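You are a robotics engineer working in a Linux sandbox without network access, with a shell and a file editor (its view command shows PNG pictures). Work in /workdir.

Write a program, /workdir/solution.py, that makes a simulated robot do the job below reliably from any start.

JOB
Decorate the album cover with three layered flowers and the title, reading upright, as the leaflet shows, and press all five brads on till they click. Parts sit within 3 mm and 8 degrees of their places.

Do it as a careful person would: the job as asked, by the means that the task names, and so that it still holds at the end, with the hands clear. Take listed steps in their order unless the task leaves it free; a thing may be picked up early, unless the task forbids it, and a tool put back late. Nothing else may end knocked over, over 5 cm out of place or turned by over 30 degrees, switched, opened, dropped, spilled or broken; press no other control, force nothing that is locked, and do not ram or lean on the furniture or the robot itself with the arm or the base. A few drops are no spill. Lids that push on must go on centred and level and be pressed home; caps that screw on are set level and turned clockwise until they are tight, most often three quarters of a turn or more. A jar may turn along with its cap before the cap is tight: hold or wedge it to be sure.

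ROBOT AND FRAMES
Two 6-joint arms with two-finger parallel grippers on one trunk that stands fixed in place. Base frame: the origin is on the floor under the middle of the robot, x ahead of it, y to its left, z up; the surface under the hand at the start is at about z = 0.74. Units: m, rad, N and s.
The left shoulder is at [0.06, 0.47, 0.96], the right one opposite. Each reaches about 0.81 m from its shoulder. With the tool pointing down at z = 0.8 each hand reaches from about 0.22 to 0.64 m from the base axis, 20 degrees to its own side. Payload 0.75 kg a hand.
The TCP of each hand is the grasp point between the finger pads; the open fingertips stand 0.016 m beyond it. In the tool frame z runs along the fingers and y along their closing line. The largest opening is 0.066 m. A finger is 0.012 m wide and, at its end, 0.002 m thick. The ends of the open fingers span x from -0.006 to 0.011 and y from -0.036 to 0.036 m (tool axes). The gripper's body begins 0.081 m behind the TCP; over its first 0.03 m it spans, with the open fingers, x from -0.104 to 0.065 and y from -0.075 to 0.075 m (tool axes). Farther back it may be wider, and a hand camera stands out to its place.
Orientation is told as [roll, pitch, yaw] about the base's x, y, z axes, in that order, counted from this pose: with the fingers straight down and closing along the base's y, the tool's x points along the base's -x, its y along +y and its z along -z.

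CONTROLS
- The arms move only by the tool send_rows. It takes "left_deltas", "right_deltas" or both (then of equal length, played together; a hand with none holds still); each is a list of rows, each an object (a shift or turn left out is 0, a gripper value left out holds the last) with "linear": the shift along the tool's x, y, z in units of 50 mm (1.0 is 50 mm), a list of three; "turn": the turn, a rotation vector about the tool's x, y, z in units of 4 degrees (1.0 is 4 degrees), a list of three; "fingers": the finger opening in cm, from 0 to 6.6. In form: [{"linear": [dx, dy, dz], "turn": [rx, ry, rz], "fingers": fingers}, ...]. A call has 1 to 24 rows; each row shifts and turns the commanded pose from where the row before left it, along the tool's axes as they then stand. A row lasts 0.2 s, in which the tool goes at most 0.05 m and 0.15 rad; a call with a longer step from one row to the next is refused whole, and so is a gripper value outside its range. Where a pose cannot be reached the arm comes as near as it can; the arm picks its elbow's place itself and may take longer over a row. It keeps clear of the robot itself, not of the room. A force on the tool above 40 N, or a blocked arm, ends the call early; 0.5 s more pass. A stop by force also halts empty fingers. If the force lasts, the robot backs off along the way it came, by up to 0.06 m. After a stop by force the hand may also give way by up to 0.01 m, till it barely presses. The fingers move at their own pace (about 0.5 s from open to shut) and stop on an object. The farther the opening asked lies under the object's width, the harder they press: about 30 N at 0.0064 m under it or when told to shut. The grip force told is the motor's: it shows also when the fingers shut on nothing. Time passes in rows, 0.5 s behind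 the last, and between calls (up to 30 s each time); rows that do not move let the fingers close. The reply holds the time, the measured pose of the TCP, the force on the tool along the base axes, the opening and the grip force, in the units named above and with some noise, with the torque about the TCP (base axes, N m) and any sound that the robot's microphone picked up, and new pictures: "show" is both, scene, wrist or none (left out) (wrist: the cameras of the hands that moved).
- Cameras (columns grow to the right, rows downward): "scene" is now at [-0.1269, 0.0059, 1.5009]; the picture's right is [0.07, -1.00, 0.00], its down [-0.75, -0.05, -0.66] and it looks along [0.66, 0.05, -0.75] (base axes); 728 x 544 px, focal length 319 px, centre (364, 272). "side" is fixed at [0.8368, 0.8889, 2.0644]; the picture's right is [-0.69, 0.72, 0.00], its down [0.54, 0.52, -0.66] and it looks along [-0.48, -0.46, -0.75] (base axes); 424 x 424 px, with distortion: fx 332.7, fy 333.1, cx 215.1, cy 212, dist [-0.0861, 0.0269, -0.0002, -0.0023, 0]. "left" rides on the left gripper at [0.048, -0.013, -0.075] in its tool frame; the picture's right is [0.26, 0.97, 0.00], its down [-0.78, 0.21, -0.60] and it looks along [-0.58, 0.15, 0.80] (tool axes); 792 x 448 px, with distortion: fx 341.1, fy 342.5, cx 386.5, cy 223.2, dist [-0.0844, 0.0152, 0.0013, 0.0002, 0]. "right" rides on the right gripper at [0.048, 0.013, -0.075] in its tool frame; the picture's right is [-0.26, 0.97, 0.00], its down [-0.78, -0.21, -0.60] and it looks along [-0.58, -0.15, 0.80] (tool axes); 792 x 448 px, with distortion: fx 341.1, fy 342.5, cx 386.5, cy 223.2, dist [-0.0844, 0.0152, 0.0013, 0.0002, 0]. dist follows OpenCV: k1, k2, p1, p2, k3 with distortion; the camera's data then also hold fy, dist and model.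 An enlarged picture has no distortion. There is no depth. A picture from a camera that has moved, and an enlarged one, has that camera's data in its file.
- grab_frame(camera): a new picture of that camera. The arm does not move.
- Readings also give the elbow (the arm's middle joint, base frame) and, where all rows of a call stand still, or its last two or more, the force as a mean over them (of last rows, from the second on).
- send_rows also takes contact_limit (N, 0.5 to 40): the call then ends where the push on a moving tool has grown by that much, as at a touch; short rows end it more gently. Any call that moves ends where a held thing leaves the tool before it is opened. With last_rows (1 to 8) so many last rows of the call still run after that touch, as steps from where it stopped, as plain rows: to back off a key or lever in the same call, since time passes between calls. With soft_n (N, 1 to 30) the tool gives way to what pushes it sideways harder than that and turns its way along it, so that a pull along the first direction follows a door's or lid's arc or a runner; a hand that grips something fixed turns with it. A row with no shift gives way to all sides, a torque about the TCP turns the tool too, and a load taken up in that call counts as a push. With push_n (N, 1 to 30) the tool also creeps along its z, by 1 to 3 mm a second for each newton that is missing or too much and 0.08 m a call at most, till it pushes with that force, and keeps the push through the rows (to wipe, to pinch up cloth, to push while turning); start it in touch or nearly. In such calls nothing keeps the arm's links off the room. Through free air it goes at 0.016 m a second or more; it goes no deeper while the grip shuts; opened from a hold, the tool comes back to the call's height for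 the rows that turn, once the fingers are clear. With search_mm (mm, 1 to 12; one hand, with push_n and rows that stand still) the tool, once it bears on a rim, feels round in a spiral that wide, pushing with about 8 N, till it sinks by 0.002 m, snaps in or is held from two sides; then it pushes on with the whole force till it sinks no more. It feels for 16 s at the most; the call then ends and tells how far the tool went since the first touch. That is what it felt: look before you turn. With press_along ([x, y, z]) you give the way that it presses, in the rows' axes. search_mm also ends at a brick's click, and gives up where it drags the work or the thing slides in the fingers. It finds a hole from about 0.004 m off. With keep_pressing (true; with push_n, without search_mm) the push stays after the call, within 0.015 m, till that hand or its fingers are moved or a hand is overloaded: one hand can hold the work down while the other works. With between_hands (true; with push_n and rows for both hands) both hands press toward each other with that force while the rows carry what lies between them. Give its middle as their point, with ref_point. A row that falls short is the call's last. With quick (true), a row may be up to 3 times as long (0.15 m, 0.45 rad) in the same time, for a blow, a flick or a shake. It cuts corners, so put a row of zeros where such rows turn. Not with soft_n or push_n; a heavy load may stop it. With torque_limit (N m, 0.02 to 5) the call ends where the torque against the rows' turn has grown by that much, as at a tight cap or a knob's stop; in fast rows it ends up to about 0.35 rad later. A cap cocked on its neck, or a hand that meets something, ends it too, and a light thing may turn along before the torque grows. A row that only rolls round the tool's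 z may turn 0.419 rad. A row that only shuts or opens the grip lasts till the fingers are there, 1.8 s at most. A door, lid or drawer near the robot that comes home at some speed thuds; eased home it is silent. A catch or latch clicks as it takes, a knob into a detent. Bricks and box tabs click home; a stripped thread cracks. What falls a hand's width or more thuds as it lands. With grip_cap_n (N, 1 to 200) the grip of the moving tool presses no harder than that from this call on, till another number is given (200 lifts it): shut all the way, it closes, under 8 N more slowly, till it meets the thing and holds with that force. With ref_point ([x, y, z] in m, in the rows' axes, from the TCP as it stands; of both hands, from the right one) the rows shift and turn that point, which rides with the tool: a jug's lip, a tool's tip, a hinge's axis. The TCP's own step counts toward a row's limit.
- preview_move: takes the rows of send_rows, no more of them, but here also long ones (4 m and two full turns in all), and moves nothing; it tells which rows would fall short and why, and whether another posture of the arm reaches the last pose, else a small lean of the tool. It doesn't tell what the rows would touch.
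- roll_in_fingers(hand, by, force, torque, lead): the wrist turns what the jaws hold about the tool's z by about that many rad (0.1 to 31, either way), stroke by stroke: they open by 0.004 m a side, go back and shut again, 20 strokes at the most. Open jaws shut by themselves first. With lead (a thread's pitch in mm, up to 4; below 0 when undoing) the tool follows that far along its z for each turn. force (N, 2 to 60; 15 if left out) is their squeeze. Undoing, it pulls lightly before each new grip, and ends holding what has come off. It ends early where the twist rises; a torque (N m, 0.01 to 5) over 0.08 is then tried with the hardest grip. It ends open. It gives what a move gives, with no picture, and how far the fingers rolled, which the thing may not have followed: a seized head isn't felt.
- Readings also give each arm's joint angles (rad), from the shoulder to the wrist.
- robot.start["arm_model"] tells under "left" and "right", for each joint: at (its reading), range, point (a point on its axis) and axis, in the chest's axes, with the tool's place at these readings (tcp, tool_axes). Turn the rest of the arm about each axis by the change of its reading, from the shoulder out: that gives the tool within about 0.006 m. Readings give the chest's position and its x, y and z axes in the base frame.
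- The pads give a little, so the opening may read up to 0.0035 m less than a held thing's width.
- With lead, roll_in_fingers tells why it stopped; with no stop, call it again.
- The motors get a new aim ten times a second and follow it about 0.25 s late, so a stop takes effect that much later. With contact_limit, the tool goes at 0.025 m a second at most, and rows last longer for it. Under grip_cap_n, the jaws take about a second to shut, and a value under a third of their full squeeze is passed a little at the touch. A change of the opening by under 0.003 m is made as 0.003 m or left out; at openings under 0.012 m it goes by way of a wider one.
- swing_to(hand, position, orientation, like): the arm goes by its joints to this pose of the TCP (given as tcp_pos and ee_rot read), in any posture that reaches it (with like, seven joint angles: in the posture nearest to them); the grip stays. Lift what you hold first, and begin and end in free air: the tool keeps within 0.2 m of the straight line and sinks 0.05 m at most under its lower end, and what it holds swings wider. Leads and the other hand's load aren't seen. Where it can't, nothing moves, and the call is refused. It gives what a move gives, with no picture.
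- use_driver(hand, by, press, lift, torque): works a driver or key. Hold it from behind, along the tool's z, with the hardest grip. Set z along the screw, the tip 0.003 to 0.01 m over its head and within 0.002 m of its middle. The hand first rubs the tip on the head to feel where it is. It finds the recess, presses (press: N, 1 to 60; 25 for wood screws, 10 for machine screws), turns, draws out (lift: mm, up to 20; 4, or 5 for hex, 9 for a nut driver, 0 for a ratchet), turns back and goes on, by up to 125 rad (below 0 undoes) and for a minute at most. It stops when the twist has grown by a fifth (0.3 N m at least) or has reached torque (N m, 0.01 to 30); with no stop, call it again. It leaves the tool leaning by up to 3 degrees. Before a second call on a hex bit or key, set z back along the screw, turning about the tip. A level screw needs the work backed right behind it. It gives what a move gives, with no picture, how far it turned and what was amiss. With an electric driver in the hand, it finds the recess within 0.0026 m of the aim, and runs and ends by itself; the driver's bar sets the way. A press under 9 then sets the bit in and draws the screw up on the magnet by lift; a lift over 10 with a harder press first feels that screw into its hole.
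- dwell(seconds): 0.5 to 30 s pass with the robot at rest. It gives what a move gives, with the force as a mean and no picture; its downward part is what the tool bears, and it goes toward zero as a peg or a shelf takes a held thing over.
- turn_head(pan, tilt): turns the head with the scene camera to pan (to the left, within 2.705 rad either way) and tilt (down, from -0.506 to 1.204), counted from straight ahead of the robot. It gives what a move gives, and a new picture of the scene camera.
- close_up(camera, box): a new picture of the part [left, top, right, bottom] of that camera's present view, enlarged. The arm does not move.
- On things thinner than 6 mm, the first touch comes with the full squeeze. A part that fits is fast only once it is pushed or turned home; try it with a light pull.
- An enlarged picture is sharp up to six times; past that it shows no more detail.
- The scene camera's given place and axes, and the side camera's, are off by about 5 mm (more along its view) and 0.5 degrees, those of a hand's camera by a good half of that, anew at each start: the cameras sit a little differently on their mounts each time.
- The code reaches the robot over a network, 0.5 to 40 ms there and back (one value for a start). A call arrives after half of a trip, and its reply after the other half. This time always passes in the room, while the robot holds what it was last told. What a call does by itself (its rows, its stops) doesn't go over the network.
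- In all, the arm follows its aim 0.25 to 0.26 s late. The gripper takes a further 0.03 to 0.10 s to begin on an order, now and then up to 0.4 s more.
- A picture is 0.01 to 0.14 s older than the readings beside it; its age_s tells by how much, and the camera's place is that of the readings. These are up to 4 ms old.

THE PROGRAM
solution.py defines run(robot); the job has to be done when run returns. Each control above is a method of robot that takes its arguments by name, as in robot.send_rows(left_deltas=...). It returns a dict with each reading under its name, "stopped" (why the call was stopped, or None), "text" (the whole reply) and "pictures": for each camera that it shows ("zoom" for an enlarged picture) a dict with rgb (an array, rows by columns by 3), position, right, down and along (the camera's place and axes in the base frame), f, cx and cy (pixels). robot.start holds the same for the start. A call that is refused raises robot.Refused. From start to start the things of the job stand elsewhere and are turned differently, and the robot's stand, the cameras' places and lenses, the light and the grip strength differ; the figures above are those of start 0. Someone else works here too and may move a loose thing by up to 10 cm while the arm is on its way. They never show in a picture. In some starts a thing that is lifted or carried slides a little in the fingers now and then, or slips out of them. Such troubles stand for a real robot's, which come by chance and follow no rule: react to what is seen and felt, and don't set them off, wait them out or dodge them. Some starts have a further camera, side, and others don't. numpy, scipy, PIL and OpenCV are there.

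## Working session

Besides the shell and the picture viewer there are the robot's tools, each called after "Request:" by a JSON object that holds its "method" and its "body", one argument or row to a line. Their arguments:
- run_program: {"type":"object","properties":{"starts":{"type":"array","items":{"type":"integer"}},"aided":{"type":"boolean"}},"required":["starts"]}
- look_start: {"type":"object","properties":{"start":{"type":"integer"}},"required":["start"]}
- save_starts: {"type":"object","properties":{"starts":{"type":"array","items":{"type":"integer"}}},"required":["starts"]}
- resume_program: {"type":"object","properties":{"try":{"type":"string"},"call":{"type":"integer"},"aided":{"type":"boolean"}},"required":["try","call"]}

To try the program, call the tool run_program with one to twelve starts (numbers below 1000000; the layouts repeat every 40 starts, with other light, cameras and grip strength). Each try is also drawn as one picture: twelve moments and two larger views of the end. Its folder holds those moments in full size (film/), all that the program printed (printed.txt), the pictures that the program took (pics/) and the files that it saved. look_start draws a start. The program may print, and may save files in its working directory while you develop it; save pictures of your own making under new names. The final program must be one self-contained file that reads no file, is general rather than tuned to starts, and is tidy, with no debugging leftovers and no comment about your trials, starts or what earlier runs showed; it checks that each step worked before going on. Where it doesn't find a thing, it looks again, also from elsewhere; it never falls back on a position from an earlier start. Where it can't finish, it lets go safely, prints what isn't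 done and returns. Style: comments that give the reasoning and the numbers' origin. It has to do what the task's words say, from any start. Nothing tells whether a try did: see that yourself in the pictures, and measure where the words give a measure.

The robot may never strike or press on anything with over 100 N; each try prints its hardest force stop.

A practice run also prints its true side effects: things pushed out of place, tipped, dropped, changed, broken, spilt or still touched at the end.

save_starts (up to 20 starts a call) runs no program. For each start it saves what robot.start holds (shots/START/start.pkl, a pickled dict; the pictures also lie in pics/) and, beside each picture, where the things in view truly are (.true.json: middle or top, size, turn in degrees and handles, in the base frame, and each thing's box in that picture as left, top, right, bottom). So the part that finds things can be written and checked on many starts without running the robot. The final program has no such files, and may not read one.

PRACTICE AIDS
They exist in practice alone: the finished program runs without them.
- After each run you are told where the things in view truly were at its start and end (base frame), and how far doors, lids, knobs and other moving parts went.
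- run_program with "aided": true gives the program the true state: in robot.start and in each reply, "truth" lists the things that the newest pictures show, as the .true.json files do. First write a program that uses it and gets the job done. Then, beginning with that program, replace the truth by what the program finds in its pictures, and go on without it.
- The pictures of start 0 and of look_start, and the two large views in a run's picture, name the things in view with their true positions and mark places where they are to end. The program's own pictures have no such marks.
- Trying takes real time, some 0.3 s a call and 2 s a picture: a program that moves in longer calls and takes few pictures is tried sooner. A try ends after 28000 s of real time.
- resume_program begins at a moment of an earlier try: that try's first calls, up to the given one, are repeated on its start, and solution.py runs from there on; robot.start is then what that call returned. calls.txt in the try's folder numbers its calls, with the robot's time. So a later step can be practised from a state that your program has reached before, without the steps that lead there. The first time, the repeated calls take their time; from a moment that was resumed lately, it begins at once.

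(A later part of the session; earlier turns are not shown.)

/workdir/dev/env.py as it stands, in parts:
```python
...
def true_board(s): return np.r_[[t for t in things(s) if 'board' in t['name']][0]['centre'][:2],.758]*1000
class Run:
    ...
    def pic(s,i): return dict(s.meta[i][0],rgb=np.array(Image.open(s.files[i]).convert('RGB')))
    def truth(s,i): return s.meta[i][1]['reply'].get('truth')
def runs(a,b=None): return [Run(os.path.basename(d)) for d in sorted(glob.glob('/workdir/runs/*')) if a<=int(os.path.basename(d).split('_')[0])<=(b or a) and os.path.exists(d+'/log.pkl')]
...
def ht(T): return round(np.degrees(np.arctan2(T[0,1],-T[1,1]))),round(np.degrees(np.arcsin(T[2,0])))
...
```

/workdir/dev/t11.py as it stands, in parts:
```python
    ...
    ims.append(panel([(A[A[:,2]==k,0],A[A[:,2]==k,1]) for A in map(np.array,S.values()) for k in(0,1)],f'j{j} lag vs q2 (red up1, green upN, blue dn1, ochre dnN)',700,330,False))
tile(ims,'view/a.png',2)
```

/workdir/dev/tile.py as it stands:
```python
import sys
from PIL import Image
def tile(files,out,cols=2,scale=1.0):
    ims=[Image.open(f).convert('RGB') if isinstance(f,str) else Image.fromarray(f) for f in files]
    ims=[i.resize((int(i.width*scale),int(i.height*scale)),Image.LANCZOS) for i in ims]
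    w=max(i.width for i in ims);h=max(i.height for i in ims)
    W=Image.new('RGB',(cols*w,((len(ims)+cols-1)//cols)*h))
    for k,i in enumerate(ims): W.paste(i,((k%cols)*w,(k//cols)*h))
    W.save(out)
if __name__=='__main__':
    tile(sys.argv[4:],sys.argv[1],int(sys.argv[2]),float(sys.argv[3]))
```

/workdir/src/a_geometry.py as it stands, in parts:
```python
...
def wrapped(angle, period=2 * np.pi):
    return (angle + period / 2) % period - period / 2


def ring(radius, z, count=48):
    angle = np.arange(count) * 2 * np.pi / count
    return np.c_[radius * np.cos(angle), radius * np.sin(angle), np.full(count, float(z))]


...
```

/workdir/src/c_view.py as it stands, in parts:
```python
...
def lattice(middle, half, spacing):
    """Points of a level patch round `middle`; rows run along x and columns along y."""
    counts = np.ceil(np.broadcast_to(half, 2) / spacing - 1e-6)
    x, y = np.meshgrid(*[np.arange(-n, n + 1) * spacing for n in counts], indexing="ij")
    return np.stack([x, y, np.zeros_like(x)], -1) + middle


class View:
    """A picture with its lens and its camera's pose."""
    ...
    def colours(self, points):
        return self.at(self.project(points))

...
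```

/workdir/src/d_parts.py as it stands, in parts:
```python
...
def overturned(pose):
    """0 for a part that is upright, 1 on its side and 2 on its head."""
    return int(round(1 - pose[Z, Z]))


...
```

Request:
{"method": "run_program", "body": {
  "starts": [21,38,28,35,33,0,22],
  "aided": true
}}

```text
start 21: the program ran to its end; ended at 256 s after 93 calls; force stops 0; side effects: none; picture: runs/016_start21/film.png
truly, at the start (base frame, m): large paper rosette middle [0.545, 0.245, 0.772], turned -90.0 degrees; large paper rosette middle [0.365, 0.245, 0.772], turned -90.0 degrees; large paper rosette middle [0.455, 0.245, 0.772], turned -90.0 degrees; medium paper rosette middle [0.365, 0.155, 0.772], turned -90.0 degrees; medium paper rosette middle [0.455, 0.155, 0.772], turned -90.0 degrees; medium paper rosette middle [0.545, 0.155, 0.772], turned -90.0 degrees; small paper rosette middle [0.455, -0.27, 0.772], turned -90.0 degrees; small paper rosette middle [0.545, -0.27, 0.772], turned -90.0 degrees; small paper rosette middle [0.365, -0.27, 0.772], turned -90.0 degrees; title plate middle [0.35, -0.02, 0.77], turned -90.0 degrees; copper brad middle [0.386, -0.146, 0.763], turned 154.0 degrees; copper brad middle [0.645, -0.092, 0.745], turned 61.0 degrees; copper brad middle [0.344, -0.347, 0.763], turned -1.0 degrees; copper brad middle [0.338, -0.121, 0.763], turned 107.0 degrees; copper brad middle [0.647, -0.295, 0.745], turned -112.0 degrees; cover project board middle [0.465, -0.02, 0.757], turned -90.0 degrees
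truly, at the end (base frame, m): large paper rosette middle [0.545, 0.245, 0.772], turned -90.0 degrees; large paper rosette middle [0.365, 0.245, 0.772], turned -90.0 degrees; large paper rosette middle [0.455, 0.245, 0.772], turned -90.0 degrees; medium paper rosette middle [0.365, 0.155, 0.772], turned -90.0 degrees; medium paper rosette middle [0.455, 0.155, 0.772], turned -90.0 degrees; medium paper rosette middle [0.545, 0.155, 0.772], turned -90.0 degrees; small paper rosette middle [0.455, -0.27, 0.772], turned -90.0 degrees; small paper rosette middle [0.545, -0.27, 0.772], turned -90.0 degrees; small paper rosette middle [0.365, -0.27, 0.772], turned -90.0 degrees; title plate middle [0.35, -0.02, 0.77], turned -90.0 degrees; copper brad middle [0.386, -0.146, 0.763], turned 154.0 degrees; copper brad middle [0.645, -0.092, 0.745], turned 61.0 degrees; copper brad middle [0.344, -0.347, 0.763], turned -1.0 degrees; copper brad middle [0.428, 0.001, 0.766], turned -82.0 degrees; cloth middle [0.674, 0.483, 0.746], its own corners [[0.536, 0.586, 0.743], [0.535, 0.378, 0.745], [0.825, 0.403, 0.741], [0.811, 0.542, 0.741]], 59% lying open
real 522 cpu 139 {'swing_to': [6, 22], 'turn_head+pic': [1, 6], 'close_up+pic': [24, 27], 'send_rows': [49, 187], 'send_rows+pic': [13, 30]}

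start 38: the program ran to its end; ended at 218 s after 88 calls; force stops 0; side effects: none; picture: runs/016_start38/film.png
truly, at the start (base frame, m): large paper rosette middle [0.545, 0.245, 0.772], turned -90.0 degrees; large paper rosette middle [0.365, 0.245, 0.772], turned -90.0 degrees; large paper rosette middle [0.455, 0.245, 0.772], turned -90.0 degrees; medium paper rosette middle [0.365, 0.155, 0.772], turned -90.0 degrees; medium paper rosette middle [0.455, 0.155, 0.772], turned -90.0 degrees; medium paper rosette middle [0.545, 0.155, 0.772], turned -90.0 degrees; small paper rosette middle [0.455, -0.27, 0.772], turned -90.0 degrees; small paper rosette middle [0.545, -0.27, 0.772], turned -90.0 degrees; small paper rosette middle [0.365, -0.27, 0.772], turned -90.0 degrees; title plate middle [0.35, -0.02, 0.77], turned -90.0 degrees; copper brad middle [0.308, -0.085, 0.763], turned -61.0 degrees; copper brad middle [0.355, -0.294, 0.763], turned 85.0 degrees; copper brad middle [0.647, -0.092, 0.745], turned 4.0 degrees; copper brad middle [0.618, -0.308, 0.763], turned 125.0 degrees; copper brad middle [0.463, -0.237, 0.763], turned -42.0 degrees; cover project board middle [0.465, -0.02, 0.757], turned -90.0 degrees
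truly, at the end (base frame, m): large paper rosette middle [0.545, 0.245, 0.772], turned -90.0 degrees; large paper rosette middle [0.365, 0.245, 0.772], turned -90.0 degrees; large paper rosette middle [0.455, 0.245, 0.772], turned -90.0 degrees; medium paper rosette middle [0.365, 0.155, 0.772], turned -90.0 degrees; medium paper rosette middle [0.455, 0.155, 0.772], turned -90.0 degrees; medium paper rosette middle [0.545, 0.155, 0.772], turned -90.0 degrees; small paper rosette middle [0.455, -0.27, 0.772], turned -90.0 degrees; small paper rosette middle [0.545, -0.27, 0.772], turned -90.0 degrees; small paper rosette middle [0.365, -0.27, 0.772], turned -90.0 degrees; title plate middle [0.35, -0.02, 0.77], turned -90.0 degrees; copper brad middle [0.355, -0.294, 0.763], turned 85.0 degrees; copper brad middle [0.42, -0.002, 0.766], turned 7.0 degrees; copper brad middle [0.618, -0.308, 0.763], turned 125.0 degrees; copper brad middle [0.463, -0.237, 0.763], turned -42.0 degrees; cloth middle [0.674, 0.483, 0.746], its own corners [[0.536, 0.586, 0.743], [0.535, 0.378, 0.745], [0.825, 0.403, 0.741], [0.811, 0.542, 0.741]], 59% lying open
real 469 cpu 107 {'swing_to': [5, 16], 'turn_head+pic': [1, 5], 'close_up+pic': [18, 19], 'send_rows': [51, 179], 'send_rows+pic': [13, 35]}

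start 28: the program ran to its end; ended at 279 s after 127 calls; force stops 0; side effects: none; picture: runs/016_start28/film.png
truly, at the start (base frame, m): large paper rosette middle [0.545, 0.295, 0.772], turned -90.0 degrees; large paper rosette middle [0.365, 0.295, 0.772], turned -90.0 degrees; large paper rosette middle [0.455, 0.295, 0.772], turned -90.0 degrees; medium paper rosette middle [0.365, 0.205, 0.772], turned -90.0 degrees; medium paper rosette middle [0.455, 0.205, 0.772], turned -90.0 degrees; medium paper rosette middle [0.545, 0.205, 0.772], turned -90.0 degrees; small paper rosette middle [0.455, -0.22, 0.772], turned -90.0 degrees; small paper rosette middle [0.545, -0.22, 0.772], turned -90.0 degrees; small paper rosette middle [0.365, -0.22, 0.772], turned -90.0 degrees; title plate middle [0.35, 0.03, 0.77], turned -90.0 degrees; copper brad middle [0.606, -0.243, 0.763], turned 96.0 degrees; copper brad middle [0.464, -0.106, 0.763], turned -115.0 degrees; copper brad middle [0.59, -0.117, 0.763], turned 27.0 degrees; copper brad middle [0.532, -0.098, 0.763], turned -142.0 degrees; cover project board middle [0.465, 0.03, 0.757], turned -90.0 degrees; fern album cover middle [0.505, 0.03, 0.769], turned -90.0 degrees
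truly, at the end (base frame, m): large paper rosette middle [0.545, 0.295, 0.772], turned -90.0 degrees; large paper rosette middle [0.365, 0.295, 0.772], turned -90.0 degrees; large paper rosette middle [0.455, 0.295, 0.772], turned -90.0 degrees; medium paper rosette middle [0.365, 0.205, 0.772], turned -90.0 degrees; medium paper rosette middle [0.455, 0.205, 0.772], turned -90.0 degrees; medium paper rosette middle [0.545, 0.205, 0.772], turned -90.0 degrees; small paper rosette middle [0.455, -0.22, 0.772], turned -90.0 degrees; small paper rosette middle [0.545, -0.22, 0.772], turned -90.0 degrees; small paper rosette middle [0.365, -0.22, 0.772], turned -90.0 degrees; title plate middle [0.35, 0.03, 0.77], turned -90.0 degrees; copper brad middle [0.606, -0.243, 0.763], turned 96.0 degrees; copper brad middle [0.464, -0.106, 0.763], turned -115.0 degrees; copper brad middle [0.341, -0.05, 0.763], turned 72.0 degrees; copper brad middle [0.59, -0.117, 0.763], turned 27.0 degrees; copper brad middle [0.532, -0.098, 0.763], turned -142.0 degrees; cloth middle [0.674, 0.533, 0.746], its own corners [[0.536, 0.635, 0.743], [0.535, 0.428, 0.745], [0.825, 0.453, 0.741], [0.812, 0.591, 0.741]], 59% lying open
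the right hand does not come to rest where it should
real 750 cpu 135 {'swing_to': [6, 18], 'turn_head+pic': [1, 3], 'close_up+pic': [24, 27], 'send_rows': [84, 447], 'send_rows+pic': [12, 43]}

start 35: the program ran to its end; ended at 221 s after 78 calls; force stops 0; side effects: none; picture: runs/016_start35/film.png
truly, at the start (base frame, m): large paper rosette middle [0.545, 0.245, 0.772], turned -90.0 degrees; large paper rosette middle [0.365, 0.245, 0.772], turned -90.0 degrees; large paper rosette middle [0.455, 0.245, 0.772], turned -90.0 degrees; medium paper rosette middle [0.365, 0.155, 0.772], turned -90.0 degrees; medium paper rosette middle [0.455, 0.155, 0.772], turned -90.0 degrees; medium paper rosette middle [0.545, 0.155, 0.772], turned -90.0 degrees; small paper rosette middle [0.455, -0.27, 0.772], turned -90.0 degrees; small paper rosette middle [0.545, -0.27, 0.772], turned -90.0 degrees; small paper rosette middle [0.365, -0.27, 0.772], turned -90.0 degrees; title plate middle [0.35, -0.02, 0.77], turned -90.0 degrees; copper brad middle [0.318, -0.243, 0.763], turned 129.0 degrees; copper brad middle [0.646, -0.121, 0.745], turned -132.0 degrees; copper brad middle [0.38, -0.235, 0.763], turned 0.0 degrees; copper brad middle [0.337, -0.168, 0.763], turned 150.0 degrees; copper brad middle [0.304, -0.131, 0.763], turned 129.0 degrees; cover project board middle [0.465, -0.02, 0.757], turned -90.0 degrees
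truly, at the end (base frame, m): large paper rosette middle [0.545, 0.245, 0.772], turned -90.0 degrees; large paper rosette middle [0.365, 0.245, 0.772], turned -90.0 degrees; large paper rosette middle [0.455, 0.245, 0.772], turned -90.0 degrees; medium paper rosette middle [0.365, 0.155, 0.772], turned -90.0 degrees; medium paper rosette middle [0.455, 0.155, 0.772], turned -90.0 degrees; medium paper rosette middle [0.545, 0.155, 0.772], turned -90.0 degrees; small paper rosette middle [0.455, -0.27, 0.772], turned -90.0 degrees; small paper rosette middle [0.545, -0.27, 0.772], turned -90.0 degrees; small paper rosette middle [0.365, -0.27, 0.772], turned -90.0 degrees; title plate middle [0.35, -0.02, 0.77], turned -90.0 degrees; copper brad middle [0.423, 0.0, 0.766], turned -110.0 degrees; copper brad middle [0.38, -0.235, 0.763], turned 0.0 degrees; cloth middle [0.674, 0.483, 0.746], its own corners [[0.536, 0.586, 0.743], [0.535, 0.378, 0.745], [0.825, 0.403, 0.741], [0.811, 0.542, 0.741]], 59% lying open
real 453 cpu 140 {'swing_to': [5, 15], 'turn_head+pic': [1, 3], 'close_up+pic': [18, 21], 'send_rows': [41, 151], 'send_rows+pic': [13, 32]}

start 33: the program ran to its end; ended at 211 s after 88 calls; force stops 0; side effects: none; picture: runs/016_start33/film.png
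truly, at the start (base frame, m): large paper rosette middle [0.495, 0.245, 0.772], turned -90.0 degrees; large paper rosette middle [0.315, 0.245, 0.772], turned -90.0 degrees; large paper rosette middle [0.405, 0.245, 0.772], turned -90.0 degrees; medium paper rosette middle [0.315, 0.155, 0.772], turned -90.0 degrees; medium paper rosette middle [0.405, 0.155, 0.772], turned -90.0 degrees; medium paper rosette middle [0.495, 0.155, 0.772], turned -90.0 degrees; small paper rosette middle [0.405, -0.27, 0.772], turned -90.0 degrees; small paper rosette middle [0.495, -0.27, 0.772], turned -90.0 degrees; small paper rosette middle [0.315, -0.27, 0.772], turned -90.0 degrees; title plate middle [0.3, -0.02, 0.77], turned -90.0 degrees; copper brad middle [0.478, -0.246, 0.763], turned -55.0 degrees; copper brad middle [0.279, -0.173, 0.763], turned -173.0 degrees; copper brad middle [0.283, -0.108, 0.763], turned -126.0 degrees; copper brad middle [0.588, -0.149, 0.745], turned 89.0 degrees; copper brad middle [0.543, -0.255, 0.763], turned -141.0 degrees; cover project board middle [0.415, -0.02, 0.757], turned -90.0 degrees
truly, at the end (base frame, m): large paper rosette middle [0.495, 0.245, 0.772], turned -90.0 degrees; large paper rosette middle [0.315, 0.245, 0.772], turned -90.0 degrees; large paper rosette middle [0.405, 0.245, 0.772], turned -90.0 degrees; medium paper rosette middle [0.315, 0.155, 0.772], turned -90.0 degrees; medium paper rosette middle [0.405, 0.155, 0.772], turned -90.0 degrees; medium paper rosette middle [0.495, 0.155, 0.772], turned -90.0 degrees; small paper rosette middle [0.405, -0.27, 0.772], turned -90.0 degrees; small paper rosette middle [0.495, -0.27, 0.772], turned -90.0 degrees; small paper rosette middle [0.315, -0.27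, 0.772], turned -90.0 degrees; title plate middle [0.3, -0.02, 0.77], turned -90.0 degrees; copper brad middle [0.478, -0.246, 0.763], turned -55.0 degrees; copper brad middle [0.543, -0.255, 0.763], turned -141.0 degrees; cloth middle [0.624, 0.483, 0.746], its own corners [[0.486, 0.585, 0.743], [0.485, 0.378, 0.745], [0.775, 0.403, 0.741], [0.762, 0.541, 0.741]], 59% lying open
real 465 cpu 109 {'swing_to': [5, 16], 'turn_head+pic': [1, 5], 'close_up+pic': [18, 22], 'send_rows': [53, 189], 'send_rows+pic': [11, 31]}

start 0: the program ran to its end; ended at 148 s after 66 calls; force stops 0; side effects: none; picture: runs/016_start0/film.png
truly, at the start (base frame, m): large paper rosette middle [0.545, 0.295, 0.772], turned -90.0 degrees; large paper rosette middle [0.365, 0.295, 0.772], turned -90.0 degrees; large paper rosette middle [0.455, 0.295, 0.772], turned -90.0 degrees; medium paper rosette middle [0.365, 0.205, 0.772], turned -90.0 degrees; medium paper rosette middle [0.455, 0.205, 0.772], turned -90.0 degrees; medium paper rosette middle [0.545, 0.205, 0.772], turned -90.0 degrees; small paper rosette middle [0.455, -0.22, 0.772], turned -90.0 degrees; small paper rosette middle [0.545, -0.22, 0.772], turned -90.0 degrees; small paper rosette middle [0.365, -0.22, 0.772], turned -90.0 degrees; title plate middle [0.35, 0.03, 0.77], turned -90.0 degrees; copper brad middle [0.448, -0.151, 0.763], turned 9.0 degrees; copper brad middle [0.649, -0.185, 0.745], turned 51.0 degrees; copper brad middle [0.323, -0.156, 0.763], turned -159.0 degrees; copper brad middle [0.392, -0.179, 0.763], turned 116.0 degrees; copper brad middle [0.577, -0.156, 0.763], turned -54.0 degrees; cover project board middle [0.465, 0.03, 0.757], turned -90.0 degrees
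truly, at the end (base frame, m): large paper rosette middle [0.545, 0.295, 0.772], turned -90.0 degrees; large paper rosette middle [0.365, 0.295, 0.772], turned -90.0 degrees; large paper rosette middle [0.455, 0.295, 0.772], turned -90.0 degrees; medium paper rosette middle [0.365, 0.205, 0.772], turned -90.0 degrees; medium paper rosette middle [0.455, 0.205, 0.772], turned -90.0 degrees; medium paper rosette middle [0.545, 0.205, 0.772], turned -90.0 degrees; small paper rosette middle [0.455, -0.22, 0.772], turned -90.0 degrees; small paper rosette middle [0.545, -0.22, 0.772], turned -90.0 degrees; small paper rosette middle [0.365, -0.22, 0.772], turned -90.0 degrees; title plate middle [0.35, 0.03, 0.77], turned -90.0 degrees; copper brad middle [0.448, -0.151, 0.763], turned 9.0 degrees; copper brad middle [0.46, -0.272, 0.763], turned 22.0 degrees; copper brad middle [0.392, -0.179, 0.763], turned 116.0 degrees; copper brad middle [0.577, -0.156, 0.763], turned -54.0 degrees; cloth middle [0.674, 0.533, 0.746], its own corners [[0.536, 0.635, 0.743], [0.535, 0.428, 0.745], [0.825, 0.453, 0.741], [0.812, 0.591, 0.741]], 59% lying open
real 353 cpu 67 {'swing_to': [5, 18], 'turn_head+pic': [1, 5], 'close_up+pic': [12, 14], 'send_rows': [38, 143], 'send_rows+pic': [10, 28]}

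start 22: the program ran to its end; ended at 480 s after 247 calls; force stops 0; side effects: none; picture: runs/016_start22/film.png
truly, at the start (base frame, m): large paper rosette middle [0.645, 0.295, 0.772], turned -90.0 degrees; large paper rosette middle [0.465, 0.295, 0.772], turned -90.0 degrees; large paper rosette middle [0.555, 0.295, 0.772], turned -90.0 degrees; medium paper rosette middle [0.465, 0.205, 0.772], turned -90.0 degrees; medium paper rosette middle [0.555, 0.205, 0.772], turned -90.0 degrees; medium paper rosette middle [0.645, 0.205, 0.772], turned -90.0 degrees; small paper rosette middle [0.555, -0.22, 0.772], turned -90.0 degrees; small paper rosette middle [0.645, -0.22, 0.772], turned -90.0 degrees; small paper rosette middle [0.465, -0.22, 0.772], turned -90.0 degrees; title plate middle [0.45, 0.03, 0.77], turned -90.0 degrees; copper brad middle [0.483, -0.116, 0.763], turned 124.0 degrees; copper brad middle [0.681, -0.127, 0.763], turned 71.0 degrees; copper brad middle [0.551, -0.196, 0.763], turned -83.0 degrees; copper brad middle [0.412, -0.206, 0.763], turned 66.0 degrees; copper brad middle [0.438, -0.045, 0.763], turned -45.0 degrees; cover project board middle [0.565, 0.03, 0.757], turned -90.0 degrees
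truly, at the end (base frame, m): large paper rosette middle [0.487, -0.069, 0.768], turned -162.0 degrees; large paper rosette middle [0.619, 0.043, 0.763], turned -73.0 degrees; large paper rosette middle [0.497, -0.079, 0.766], turned -97.0 degrees; medium paper rosette middle [0.442, 0.153, 0.76], turned -72.0 degrees; medium paper rosette middle [0.504, 0.331, 0.76], turned -63.0 degrees; medium paper rosette middle [0.503, 0.258, 0.76], turned -142.0 degrees; small paper rosette middle [0.443, -0.169, 0.76], turned -107.0 degrees; small paper rosette middle [0.446, -0.27, 0.76], turned -105.0 degrees; small paper rosette middle [0.506, -0.27, 0.76], turned -112.0 degrees; title plate middle [0.45, 0.03, 0.77], turned -90.0 degrees; copper brad middle [0.483, -0.116, 0.763], turned 124.0 degrees; copper brad middle [0.681, -0.127, 0.763], turned 71.0 degrees; copper brad middle [0.551, -0.196, 0.763], turned -83.0 degrees; copper brad middle [0.412, -0.206, 0.763], turned 66.0 degrees; copper brad middle [0.438, -0.045, 0.763], turned -44.0 degrees
real 1002 cpu 63 {'swing_to': [5, 20], 'turn_head+pic': [1, 3], 'close_up+pic': [12, 13], 'send_rows': [169, 553], 'send_rows+pic': [51, 153], 'dwell': [9, 142]}
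```

```bash
cd /workdir; for s in 21 38 28 35 33 0; do echo == $s; python dev/tl.py 016_start$s | grep -v " look \| brad  q\|SURVEY\| toe " | sed 's/ free z[-0-9.]* q[0-9.]*//; s/quality/q/; s/ lean 0.00//' | cut -c1-200; done
```

```text
== 21
19 touch  hand right miss -0.07 force [-2.9, 0.2, 10.5]
34 touch  hand left miss 0.03 force [-1.3, 1.6, 11.6]
47 missing  pic 19 pose[  91.7 -281.2    5.    -0. ] TRUE[ 182. -275.  -13.] -22.0 t180
47 missing  pic 19 pose[  91.7 -211.2    5.    -0. ] TRUE[ 182. -275.  -13.] -22.0 t180
47 missing  pic 19 pose[  91.7 -141.2    5.    -0. ] TRUE[180. -72. -13.] 151.0 t0
47 missing  pic 19 pose[ 161.7 -281.2    5.    -0. ] TRUE[ 182. -275.  -13.] -22.0 t180
47 missing  pic 19 pose[ 161.7 -211.2    5.    -0. ] TRUE[ 182. -275.  -13.] -22.0 t180
47 missing  pic 19 pose[ 161.7 -141.2    5.    -0. ] TRUE[180. -72. -13.] 151.0 t0
47 missing  pic 19 pose[ 231.7 -281.2    5.    -0. ] TRUE[ 182. -275.  -13.] -22.0 t180
47 missing  pic 19 pose[ 231.7 -211.2    5.    -0. ] TRUE[ 182. -275.  -13.] -22.0 t180
47 missing  pic 19 pose[ 231.7 -141.2    5.    -0. ] TRUE[180. -72. -13.] 151.0 t0
49 missing  pic 20 pose[  87.  -412.4    5.    -0. ] TRUE[ 182. -275.  -13.] -22.0 t180
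49 missing  pic 20 pose[  87.  -342.4    5.    -0. ] TRUE[ 182. -275.  -13.] -22.0 t180
49 missing  pic 20 pose[  87.  -272.4    5.    -0. ] TRUE[ 182. -275.  -13.] -22.0 t180
49 missing  pic 20 pose[ 157.  -412.4    5.    -0. ] TRUE[ 182. -275.  -13.] -22.0 t180
49 missing  pic 20 pose[ 157.  -342.4    5.    -0. ] TRUE[ 182. -275.  -13.] -22.0 t180
49 found  pic 20 pose[ 182.2 -275.5  -13.    -0. ] q 0.71 lean 180.00 TRUE[ 182. -275.  -13.] -22.0 t180
60 missing  pic 27 pose[  92.7 -278.6    5.    -0. ] TRUE[ 182. -275.  -13.] -22.0 t180
60 missing  pic 27 pose[  92.7 -208.6    5.    -0. ] TRUE[ 182. -275.  -13.] -22.0 t180
60 missing  pic 27 pose[  92.7 -138.6    5.    -0. ] TRUE[180. -72. -13.] 151.0 t0
60 missing  pic 27 pose[ 162.7 -278.6    5.    -0. ] TRUE[ 182. -275.  -13.] -22.0 t180
60 missing  pic 27 pose[ 162.7 -208.6    5.    -0. ] TRUE[ 182. -275.  -13.] -22.0 t180
60 missing  pic 27 pose[ 162.7 -138.6    5.    -0. ] TRUE[180. -72. -13.] 151.0 t0
60 missing  pic 27 pose[ 232.7 -278.6    5.    -0. ] TRUE[ 182. -275.  -13.] -22.0 t180
60 missing  pic 27 pose[ 232.7 -208.6    5.    -0. ] TRUE[ 182. -275.  -13.] -22.0 t180
60 missing  pic 27 pose[ 232.7 -138.6    5.    -0. ] TRUE[180. -72. -13.] 151.0 t0
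62 missing  pic 28 pose[  89.1 -410.7    5.    -0. ] TRUE[ 182. -275.  -13.] -22.0 t180
62 missing  pic 28 pose[  89.1 -340.7    5.    -0. ] TRUE[ 182. -275.  -13.] -22.0 t180
62 missing  pic 28 pose[  89.1 -270.7    5.    -0. ] TRUE[ 182. -275.  -13.] -22.0 t180
62 missing  pic 28 pose[ 159.1 -410.7    5.    -0. ] TRUE[ 182. -275.  -13.] -22.0 t180
62 missing  pic 28 pose[ 159.1 -340.7    5.    -0. ] TRUE[ 182. -275.  -13.] -22.0 t180
62 found  pic 28 pose[ 182.2 -275.5  -13.    -0. ] q 0.73 lean 180.00 TRUE[ 182. -275.  -13.] -22.0 t180
62 MOVE brad 5 19.6 right [ 180.  -275.5  -15.8] (0, 18) [-41.9  18.9   5.2] (30, 18)
66 found  pic 29 pose[ 181.9 -275.4  -13.    -0. ] q 0.82 lean 180.00 TRUE[ 182. -275.  -13.] -22.0 t180
75 blind  hand right index 30
75 gripped  pic 30 pose[ 181.7 -274.8  -12.8   -0. ] q 0.62 before[ 179.4 -275.4  -16.3  179.8] toe[ 179.6 -275.9  -16.1  179.9] take[ 179.7 -275.4  -15.8  180. ] width 12.70 TRUE[ 182. -275.  -12.] -
85 found  pic 31 pose[-37.3  20.5   8.   -0. ] q 0.81 lean 180.00 TRUE[-37.  21.   8.] 8.0 t180
== 38
20 touch  hand right miss 0.43 force [-4.9, -3.1, 13.0]
34 touch  hand left miss -0.04 force [-3.0, -0.4, 8.9]
47 missing  pic 19 pose[  89.5 -282.9    5.    -0. ] TRUE[ 153. -288.    5.] 215.0 t0
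47 missing  pic 19 pose[  89.5 -212.9    5.    -0. ] TRUE[  -2. -217.    5.] 48.0 t0
47 missing  pic 19 pose[  89.5 -142.9    5.    -0. ] TRUE[  -2. -217.    5.] 48.0 t0
47 missing  pic 19 pose[ 159.5 -282.9    5.    -0. ] TRUE[ 153. -288.    5.] 215.0 t0
47 missing  pic 19 pose[ 159.5 -212.9    5.    -0. ] TRUE[ 153. -288.    5.] 215.0 t0
47 missing  pic 19 pose[ 159.5 -142.9    5.    -0. ] TRUE[182. -72. -13.] 94.0 t0
47 missing  pic 19 pose[ 229.5 -282.9    5.    -0. ] TRUE[ 153. -288.    5.] 215.0 t0
47 missing  pic 19 pose[ 229.5 -212.9    5.    -0. ] TRUE[ 153. -288.    5.] 215.0 t0
47 missing  pic 19 pose[ 229.5 -142.9    5.    -0. ] TRUE[182. -72. -13.] 94.0 t0
49 missing  pic 20 pose[  88.3 -415.8    5.    -0. ] TRUE[ 153. -288.    5.] 215.0 t0
49 missing  pic 20 pose[  88.3 -345.8    5.    -0. ] TRUE[ 153. -288.    5.] 215.0 t0
49 missing  pic 20 pose[  88.3 -275.8    5.    -0. ] TRUE[ 153. -288.    5.] 215.0 t0
49 missing  pic 20 pose[ 158.3 -415.8    5.    -0. ] TRUE[ 153. -288.    5.] 215.0 t0
49 missing  pic 20 pose[ 158.3 -345.8    5.    -0. ] TRUE[ 153. -288.    5.] 215.0 t0
49 missing  pic 20 pose[ 158.3 -275.8    5.    -0. ] TRUE[ 153. -288.    5.] 215.0 t0
49 missing  pic 20 pose[ 228.3 -415.8    5.    -0. ] TRUE[ 153. -288.    5.] 215.0 t0
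49 missing  pic 20 pose[ 228.3 -345.8    5.    -0. ] TRUE[ 153. -288.    5.] 215.0 t0
49 missing  pic 20 pose[ 228.3 -275.8    5.    -0. ] TRUE[ 153. -288.    5.] 215.0 t0
51 missing  pic 21 pose[  86.1 -157.7    5.    -0. ] TRUE[  -2. -217.    5.] 48.0 t0
51 missing  pic 21 pose[ 86.1 -87.7   5.   -0. ] TRUE[182. -72. -13.] 94.0 t0
51 missing  pic 21 pose[ 86.1 -17.7   5.   -0. ] TRUE[182. -72. -13.] 94.0 t0
51 missing  pic 21 pose[ 156.1 -157.7    5.    -0. ] TRUE[182. -72. -13.] 94.0 t0
51 found  pic 21 pose[182.5 -71.8 -13.   -0. ] q 0.86 TRUE[182. -72. -13.] 94.0 t0
51 MOVE brad 5 26.6 right [180.3 -72.2 -15.1] (10, 29) [-41.7  19.4   5.2] (20, 30)
54 found  pic 22 pose[182.4 -72.5 -13.   -0. ] q 0.88 lean 180.00 TRUE[182. -72. -13.] 94.0 t0
54 MOVE brad 5 37.6 right [184.8 -71.7 -15.1] (20, 32) [-41.7  19.4   5.2] (20, 33)
56 found  pic 23 pose[182.5 -72.6 -13.   -0. ] q 0.82 lean 180.00 TRUE[182. -72. -13.] 94.0 t0
70 gripped  pic 24 pose[182.1 -72.6 -13.   -0. ] q 0.60 before[ 186.1  -71.9  -14.  -159.6] toe[ 185.4  -71.2  -14.3 -159.5] take[ 184.9  -71.7  -15.1 -160. ] width 12.60 TRUE[182. -73. -13.] 96.0 t1
80 found  pic 25 pose[-45.1  17.5   8.   -0. ] q 0.94 TRUE[-45.  18.   8.] 97.0 t0
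== 28
20 touch  hand right miss 0.02 force [-0.6, -3.5, 12.7]
34 touch  hand left miss 3.00 force [-4.1, 5.0, 11.9]
47 missing  pic 19 pose[  90.4 -276.9    5.    -0. ] TRUE[ 141. -273.    5.] 186.0 t0
47 missing  pic 19 pose[  90.4 -206.9    5.    -0. ] TRUE[ 125. -147.    5.] 117.0 t0
47 missing  pic 19 pose[  90.4 -136.9    5.    -0. ] TRUE[  67. -128.    5.] -52.0 t0
47 missing  pic 19 pose[ 160.4 -276.9    5.    -0. ] TRUE[ 141. -273.    5.] 186.0 t0
47 found  pic 19 pose[ 173.4 -230.2  -13.    -0. ] q 0.75 TRUE[ 173. -230.  -13.] 134.0 t0
47 MOVE brad 5 26.0 right [ 175.2 -229.9  -15.1] (10, 21) [-121.9  -81.1    2.2] (30, 21)
50 found  pic 20 pose[ 172.9 -230.   -13.    -0. ] q 0.74 TRUE[ 173. -230.  -13.] 134.0 t0
72 trouble  text the right hand does not come to rest where it should
86 missing  pic 27 pose[  89.2 -275.1    5.    -0. ] TRUE[ 141. -273.    5.] 186.0 t0
86 missing  pic 27 pose[  89.2 -205.1    5.    -0. ] TRUE[ 125. -147.    5.] 117.0 t0
86 missing  pic 27 pose[  89.2 -135.1    5.    -0. ] TRUE[  67. -128.    5.] -52.0 t0
86 missing  pic 27 pose[ 159.2 -275.1    5.    -0. ] TRUE[ 141. -273.    5.] 186.0 t0
86 found  pic 27 pose[ 173.5 -230.2  -13.    -0. ] q 0.73 TRUE[ 173. -230.  -13.] 134.0 t0
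86 MOVE brad 5 25.7 right [ 175.2 -229.9  -15.1] (10, 18) [-121.7  -81.4    2.2] (40, 18)
89 found  pic 28 pose[ 172.9 -230.1  -13.    -0. ] q 0.80 TRUE[ 173. -230.  -13.] 134.0 t0
109 gripped  pic 29 pose[ 173.  -230.1  -12.2   -0. ] q 0.54 before[ 176.1 -230.3  -13.  -170.1] toe[ 176.1 -226.7  -12.2 -169.7] take[ 174.6 -229.8  -15.1 -170. ] width 12.00 TRUE[ 172. -227.  -13.] 
119 found  pic 30 pose[-124.4  -80.     5.    -0. ] q 0.82 TRUE[-124.  -80.    5.] 162.0 t0
== 35
19 touch  hand right miss -0.02 force [-1.7, -1.2, 10.3]
33 touch  hand left miss -0.23 force [-3.0, 0.6, 10.9]
46 missing  pic 19 pose[  90.5 -277.6    5.    -0. ] TRUE[ 181. -101.  -13.] -42.0 t0
46 missing  pic 19 pose[  90.5 -207.6    5.    -0. ] TRUE[ 181. -101.  -13.] -42.0 t0
46 missing  pic 19 pose[  90.5 -137.6    5.    -0. ] TRUE[ 181. -101.  -13.] -42.0 t0
46 missing  pic 19 pose[ 160.5 -277.6    5.    -0. ] TRUE[ 181. -101.  -13.] -42.0 t0
46 missing  pic 19 pose[ 160.5 -207.6    5.    -0. ] TRUE[ 181. -101.  -13.] -42.0 t0
46 found  pic 19 pose[ 181.4 -100.8  -13.    -0. ] q 0.70 TRUE[ 181. -101.  -13.] -42.0 t0
46 MOVE brad 5 18.9 right [ 183.5 -100.5  -15.1] (10, 27) [-41.7  19.    5.2] (30, 27)
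49 found  pic 20 pose[ 181.4 -101.4  -13.    -0. ] q 0.93 lean 180.00 TRUE[ 181. -101.  -13.] -42.0 t0
49 MOVE brad 5 28.6 right [ 183.5 -101.   -15.1] (10, 24) [-41.6  18.7   5.2] (40, 24)
51 found  pic 21 pose[ 181.2 -101.2  -13.    -0. ] q 0.82 TRUE[ 181. -101.  -13.] -42.0 t0
51 MOVE brad 5 18.1 right [ 183.3 -100.8  -15.1] (10, 27) [-41.7  19.    5.2] (30, 27)
53 found  pic 22 pose[ 181.4 -101.4  -13.    -0. ] q 0.92 lean 180.00 TRUE[ 181. -101.  -13.] -42.0 t0
53 MOVE brad 5 28.7 right [ 183.5 -101.   -15.1] (10, 27) [-41.7  19.    5.2] (30, 27)
55 found  pic 23 pose[ 181.4 -101.4  -13.    -0. ] q 0.79 lean 180.00 TRUE[ 181. -101.  -13.] -42.0 t0
60 gripped  pic 24 pose[ 181.4 -101.2  -12.6   -0. ] q 0.74 before[ 183.3 -101.2  -14.4 -169.9] toe[ 184.1  -99.8  -14.  -169.7] take[ 183.6 -101.1  -15.1 -170. ] width 12.60 TRUE[ 181. -100.  -13.] -
70 found  pic 25 pose[-41.6  20.    8.   -0. ] q 0.87 TRUE[-42.  20.   8.] -20.0 t0
== 33
19 touch  hand right miss -0.00 force [-4.2, 0.2, 8.9]
33 touch  hand left miss 0.20 force [-3.3, 5.8, 12.3]
46 missing  pic 19 pose[  89.7 -278.     5.    -0. ] TRUE[ 128. -235.    5.] -51.0 t0
46 missing  pic 19 pose[  89.7 -208.     5.    -0. ] TRUE[  63. -226.    5.] 35.0 t0
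46 missing  pic 19 pose[  89.7 -138.     5.    -0. ] TRUE[ 173. -129.  -13.] 179.0 t0
46 missing  pic 19 pose[ 159.7 -278.     5.    -0. ] TRUE[ 128. -235.    5.] -51.0 t0
46 missing  pic 19 pose[ 159.7 -208.     5.    -0. ] TRUE[ 128. -235.    5.] -51.0 t0
46 found  pic 19 pose[ 173.2 -128.7  -13.    -0. ] q 0.62 TRUE[ 173. -129.  -13.] 179.0 t0
46 MOVE brad 5 21.3 right [ 174.9 -128.4  -15.1] (10, 18) [-111.4  108.3    2.2] (50, 18)
49 found  pic 20 pose[ 173.6 -129.7  -13.    -0. ] q 0.81 lean 180.00 TRUE[ 173. -129.  -13.] 179.0 t0
49 MOVE brad 5 30.7 right [ 175.3 -129.4  -15.1] (10, 18) [-41.7  18.6   5.2] (40, 18)
51 found  pic 21 pose[ 173.6 -129.5  -13.    -0. ] q 0.79 lean 180.00 TRUE[ 173. -129.  -13.] 179.0 t0
70 gripped  pic 22 pose[ 173.7 -128.7  -12.4   -0. ] q 0.73 before[ 176.7 -129.7  -13.2 -170. ] toe[ 176.2 -127.   -12.6 -170.2] take[ 175.4 -129.2  -15.1 -170. ] width 12.50 TRUE[ 173. -128.  -12.] 1
80 found  pic 23 pose[-42.8  16.1   8.   -0. ] q 0.80 TRUE[-43.  16.   8.] 210.0 t0
== 0
20 touch  hand right miss 0.04 force [-2.0, -1.7, 13.8]
35 touch  hand left miss -0.17 force [-2.3, 1.6, 10.3]
37 MOVE brad 4 12.5 right [ 186.2 -215.7  -15.1] (10, 24) [  -1.9 -299.3    2.2] (-20, 24)
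41 found  pic 13 pose[ 183.8 -215.2  -13.    -0. ] q 0.87 lean 180.00 TRUE[ 184. -215.  -13.] 141.0 t180
41 MOVE brad 4 23.4 right [ 183.6 -215.3  -15.1] (10, 21) [  -2.  -299.3    2.2] (-20, 21)
43 found  pic 14 pose[ 183.8 -215.2  -13.    -0. ] q 0.93 lean 180.00 TRUE[ 184. -215.  -13.] 141.0 t180
47 gripped  pic 15 pose[ 183.2 -214.3  -13.    -0. ] q 0.40 before[ 183.3 -215.6  -14.4 -170.1] toe[ 183.5 -216.2  -14.9 -169.8] take[ 183.6 -215.3  -15.1 -170. ] width 12.90 TRUE[ 182. -217.  -12.] 1
58 found  pic 16 pose[  -4.6 -302.3    5.    -0. ] q 0.82 lean 180.00 TRUE[  -5. -302.    5.] 112.0 t180
```

```bash
cd /workdir; python - <<'E'
import sys; sys.path.insert(0,'dev')
from env import *
r=Run('016_start22'); print([(d['hand'],round(d['miss'],1)) for d in r['touch']])
C={d['call']:d for d in r['call']}
for g in r['gripped']:
    ys=[]
    for c in range(g['call']-8,g['call']+7):
        if c in C and C[c]['reply']['pictures']:
            hand=list(C[c]['reply']['pictures'])[0]
            t=min([t for t in C[c]['reply'].get('truth') or [] if g['name'].split()[0] in t['name'] and 'centre' in t],key=lambda t:norm(np.array(t['centre'])-C[c]['reply'].get(hand+'_tcp_pos',0)),default=None)
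            ys.append(t and (t['yaw']+90,t.get('tilt')))
    h=ht(g['before'])[0]
    print(g['name'][:12],h,ht(g['toe'])[0],'off flat',round(wrapped(h-18,36)),round(g['width'],1),ys,[d['change'].round(1) for d in r['held'] if d['name']==g['name']])
E
```

```text
[('right', np.float64(0.1)), ('left', np.float64(0.0))]
large yellow -78 -78 off flat 12 50.8 [(0.0, 0), (0.0, 0), (1.0, 0), (1.0, 1), (1.0, 1)] [array([-0.,  0.,  0., -0.]), array([ 0. ,  0. ,  0.1, -0.2])]
large red ro -71 -71 off flat -17 51.3 [(17.0, 0), (0.0, 0), (0.0, 0), (-1.0, 1), (-1.0, 1)] [array([ 0.1, -0. ,  0.7,  0.5]), array([-0. , -0. , -0.1, -0.1])]
large white  -5 -4 off flat 13 51.0 [(-7.0, 0), (0.0, 0), (0.0, 0), (0.0, 1), (0.0, 1)] [array([-0. , -0. ,  0. ,  0.1]), array([-0. , -0. , -0.1, -0. ])]
medium orang -69 -69 off flat -15 38.7 [(0.0, 0), (0.0, 0), (0.0, 0), (-1.0, 1), (-1.0, 1)] [array([-0. ,  0. , -0.3, -0.2]), array([-0. ,  0. , -0.1,  0.2])]
medium pink  1 1 off flat -17 38.7 [(0.0, 0), (0.0, 0), (0.0, 1), (0.0, 1)] [array([ 0.1, -0.1, -1.1,  0.5]), array([ 0. ,  0. ,  0. , -0.1])]
medium brown -82 -82 off flat 8 38.3 [(0.0, 0), (0.0, 0), (0.0, 1), (0.0, 1)] [array([-0. ,  0.1, -0.7,  0.2]), array([-0. ,  0. ,  0. ,  0.2])]
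small white  67 67 off flat 13 27.3 [(0.0, 1), (0.0, 1), (0.0, 2)] [array([ 0.1, -0.3,  1.6,  0.9]), array([ 0. , -0. ,  0.1, -0. ])]
small yellow 71 71 off flat 17 27.3 [(-15.0, 0), (0.0, 0), (0.0, 0), (0.0, 1), (0.0, 1)] [array([-0. ,  0. , -0.6, -0.2]), array([ 0. , -0. ,  0.1,  0. ])]
small teal r 79 79 off flat -11 27.1 [(-22.0, 0), (0.0, 0), (0.0, 1), (0.0, 2), (0.0, 2)] [array([-0. , -0. , -0.3, -0.2]), array([-0. , -0. ,  0.1,  0.3])]
```

```bash
cd /workdir; cat > dev/bh.py <<'E'
from env import *
rows=[]
for r in runs(int(sys.argv[1]),int(sys.argv[2])):
    for d in r['found']:
        if 'brad' not in d['name'] or overturned(d['pose'])==1: continue
        e=min([e for e in r.truth(d['pic']) or [] if 'brad' in e['name']],key=lambda e:norm(np.array(e['centre'])*1000-true_board(r.start)-d['pose'][:3,3]),default=None)
        if not e or norm(np.array(e['centre'])*1000-true_board(r.start)-d['pose'][:3,3])>4: continue
        v=View(r.pic(d['pic']),d['cam']); c=d['pose'][:3,3]
        rows.append((r.start,d['call'],e['tilt'],overturned(d['pose']),v.colours(lattice(c+(0,0,5),10,0.2)),d['cam'][:3,3]-c,c))
pickle.dump(rows,open('dev/heads.pkl','wb'))
print(len(rows),sum(x[2]>150 for x in rows),sum((x[2]>150)!=(x[3]==2) for x in rows))
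sel=[x for x in rows if x[2]>150][::1][:24]+[x for x in rows if x[2]<30 and x[3]==2][:12]+[x for x in rows if x[2]<30 and x[3]==0][::9][:24]
ims=[]
for s,c,t,o,im,ray,_ in sel:
    im=cv2.resize((255*(im/255)**.6).astype(np.uint8),(120,120)); cv2.putText(im,f'{s}:{c} t{t} o{o}',(1,10),0,.36,(0,255,0)); ims.append(im)
tile(ims,'view/a.png',12)
E
python dev/bh.py 15 16
```

```text
143 15 9
```

View /workdir/view/a.png

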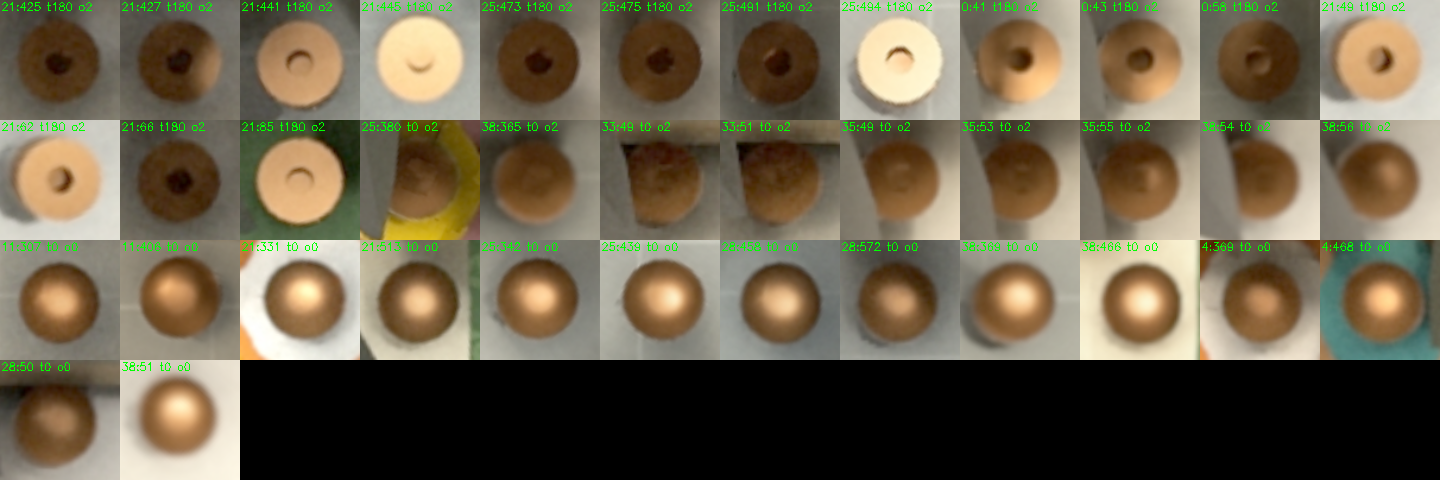

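```bash
cd /workdir; python dev/bh.py 13 16; python - <<'E'
import sys; sys.path.insert(0,'dev')
from env import *
rows=pickle.load(open('dev/heads.pkl','rb'))
def at(im,r): p=ring(r,0)[:,:2]/.2+50; return cv2.remap(im,np.float32(p[None,:,::-1]),None,cv2.INTER_LINEAR)[0]
F={'a':lambda im:np.percentile(np.log(at(im,3.2).sum(1)/at(im,1.7).sum(1)),80),
'b':lambda im:np.percentile(np.log(at(im,3.2)[:,1]/at(im,1.7)[:,1]),80),
'c':lambda im:np.mean(np.log(at(im,3.2)[:,1]/at(im,1.7)[:,1])),
'd':lambda im:np.mean(np.log(at(im,4)[:,1]/at(im,1.8)[:,1])),
'e':lambda im:np.mean(np.log(at(im,3.5).sum(1)/at(im,1.8).sum(1))),
'f':lambda im:np.mean(at(im,3.5).sum(1)-at(im,1.8).sum(1))/3,
'g':lambda im:np.mean(at(im,4.5).sum(1)-at(im,1.8).sum(1))/3,
}
for k,f in F.items():
    I=sorted((round(float(f(x[4])),3),x[0],x[1]) for x in rows if x[2]>150); U=sorted((round(float(f(x[4])),3),x[0],x[1]) for x in rows if x[2]<30)
    print(k,'inv',I[:4],'up',U[-4:])
E
```

```text
232 29 19
a inv [(0.083, 25, 880), (0.109, 25, 624), (0.137, 25, 474), (0.159, 25, 801)] up [(0.417, 11, 336), (0.425, 33, 51), (0.482, 1, 351), (0.488, 11, 302)]
b inv [(0.085, 25, 880), (0.121, 25, 624), (0.146, 25, 474), (0.166, 25, 801)] up [(0.453, 11, 336), (0.469, 33, 51), (0.5, 1, 351), (0.543, 11, 302)]
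c inv [(-0.054, 0, 58), (0.014, 25, 880), (0.032, 25, 624), (0.065, 25, 474)] up [(0.015, 1, 351), (0.022, 35, 53), (0.056, 11, 302), (0.087, 38, 54)]
d inv [(-0.031, 0, 58), (-0.0, 25, 880), (0.033, 25, 624), (0.056, 25, 474)] up [(0.043, 38, 365), (0.126, 1, 351), (0.135, 11, 302), (0.189, 38, 54)]
e inv [(-0.111, 0, 58), (0.02, 25, 880), (0.039, 25, 624), (0.062, 25, 474)] up [(0.029, 35, 53), (0.063, 1, 351), (0.083, 11, 302), (0.111, 38, 54)]
f inv [(-2.957, 0, 58), (2.599, 25, 880), (4.396, 25, 624), (5.188, 25, 491)] up [(3.212, 35, 53), (3.822, 1, 351), (3.888, 11, 302), (5.273, 38, 54)]
g inv [(-1.929, 0, 58), (-1.513, 25, 880), (2.373, 25, 624), (4.318, 25, 491)] up [(5.034, 38, 365), (6.397, 11, 302), (7.502, 1, 351), (13.585, 38, 54)]
```

```bash
cd /workdir; python - <<'E'
import sys; sys.path.insert(0,'dev')
from env import *
rows=pickle.load(open('dev/heads.pkl','rb'))
def at(im,r): p=ring(r,0)[:,:2]/.2+50; return np.log(cv2.remap(im,np.float32(p[None,:,::-1]),None,cv2.INTER_LINEAR)[0]+10)
def dip(im,ch,inner,outer,pc,comb):
    o=at(im,outer)[:,ch].mean(1); i=np.min([at(im,r)[:,ch].mean(1) for r in inner],0)
    return np.percentile(o-i,pc) if comb==0 else np.percentile(o,pc)-np.percentile(i,pc)
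res=[]
for ch in ([0],[0,1],[0,1,2]):
 for inner in ((1.7,),(1.2,1.7,2.2),(.7,1.2,1.7,2.2)):
  for outer in (3.2,3.8,4.5):
   for pc,comb in ((50,0),(70,0),(85,0),(5,1),(15,1),(30,1)):
    f=lambda im:dip(im,ch,inner,outer,pc,comb)
    I=sorted((round(float(f(x[4])),3),x[0],x[1]) for x in rows if x[2]>150); U=sorted((round(float(f(x[4])),3),x[0],x[1]) for x in rows if x[2]<30)
    res.append((round(I[0][0]-U[-1][0],3),ch,inner,outer,pc,comb,I[:3],U[-3:]))
for x in sorted(res,reverse=True)[:8]: print(x)
ims=[]
for s,c,t,o,im,ray,_ in [x for x in rows if (x[0],x[1]) in [(25,880),(25,624),(25,474),(25,801),(11,336),(1,351),(11,302),(21,445),(0,58),(25,491)]]:
    im=cv2.resize((255*(im/255)**.6).astype(np.uint8),(120,120)); cv2.putText(im,f'{s}:{c} t{t} o{o}',(1,10),0,.36,(0,255,0)); ims.append(im)
tile(ims,'view/a.png',12)
E
```

```text
(0.272, [0, 1, 2], (1.2, 1.7, 2.2), 3.2, 5, 1, [(0.21, 0, 58), (0.271, 25, 880), (0.272, 25, 624)], [(-0.087, 38, 54), (-0.064, 21, 344), (-0.062, 21, 376)])
(0.272, [0, 1, 2], (0.7, 1.2, 1.7, 2.2), 3.2, 5, 1, [(0.21, 0, 58), (0.271, 25, 880), (0.272, 25, 624)], [(-0.087, 38, 54), (-0.064, 21, 344), (-0.062, 21, 376)])
(0.249, [0, 1], (1.2, 1.7, 2.2), 3.2, 5, 1, [(0.195, 25, 880), (0.199, 25, 624), (0.293, 0, 58)], [(-0.087, 21, 344), (-0.077, 38, 54), (-0.054, 21, 376)])
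(0.249, [0, 1], (0.7, 1.2, 1.7, 2.2), 3.2, 5, 1, [(0.195, 25, 880), (0.199, 25, 624), (0.293, 0, 58)], [(-0.087, 21, 344), (-0.077, 38, 54), (-0.054, 21, 376)])
(0.219, [0, 1, 2], (1.2, 1.7, 2.2), 3.8, 15, 1, [(0.183, 0, 58), (0.198, 25, 880), (0.216, 25, 624)], [(-0.116, 38, 54), (-0.081, 21, 344), (-0.036, 33, 49)])
(0.219, [0, 1, 2], (0.7, 1.2, 1.7, 2.2), 3.8, 15, 1, [(0.183, 0, 58), (0.198, 25, 880), (0.216, 25, 624)], [(-0.081, 21, 344), (-0.066, 33, 51), (-0.036, 33, 49)])
(0.219, [0], (1.2, 1.7, 2.2), 3.2, 5, 1, [(0.156, 25, 880), (0.162, 25, 624), (0.194, 0, 58)], [(-0.07, 21, 376), (-0.064, 38, 54), (-0.063, 21, 344)])
(0.219, [0], (0.7, 1.2, 1.7, 2.2), 3.2, 5, 1, [(0.156, 25, 880), (0.162, 25, 624), (0.194, 0, 58)], [(-0.07, 21, 376), (-0.064, 38, 54), (-0.063, 21, 344)])
```

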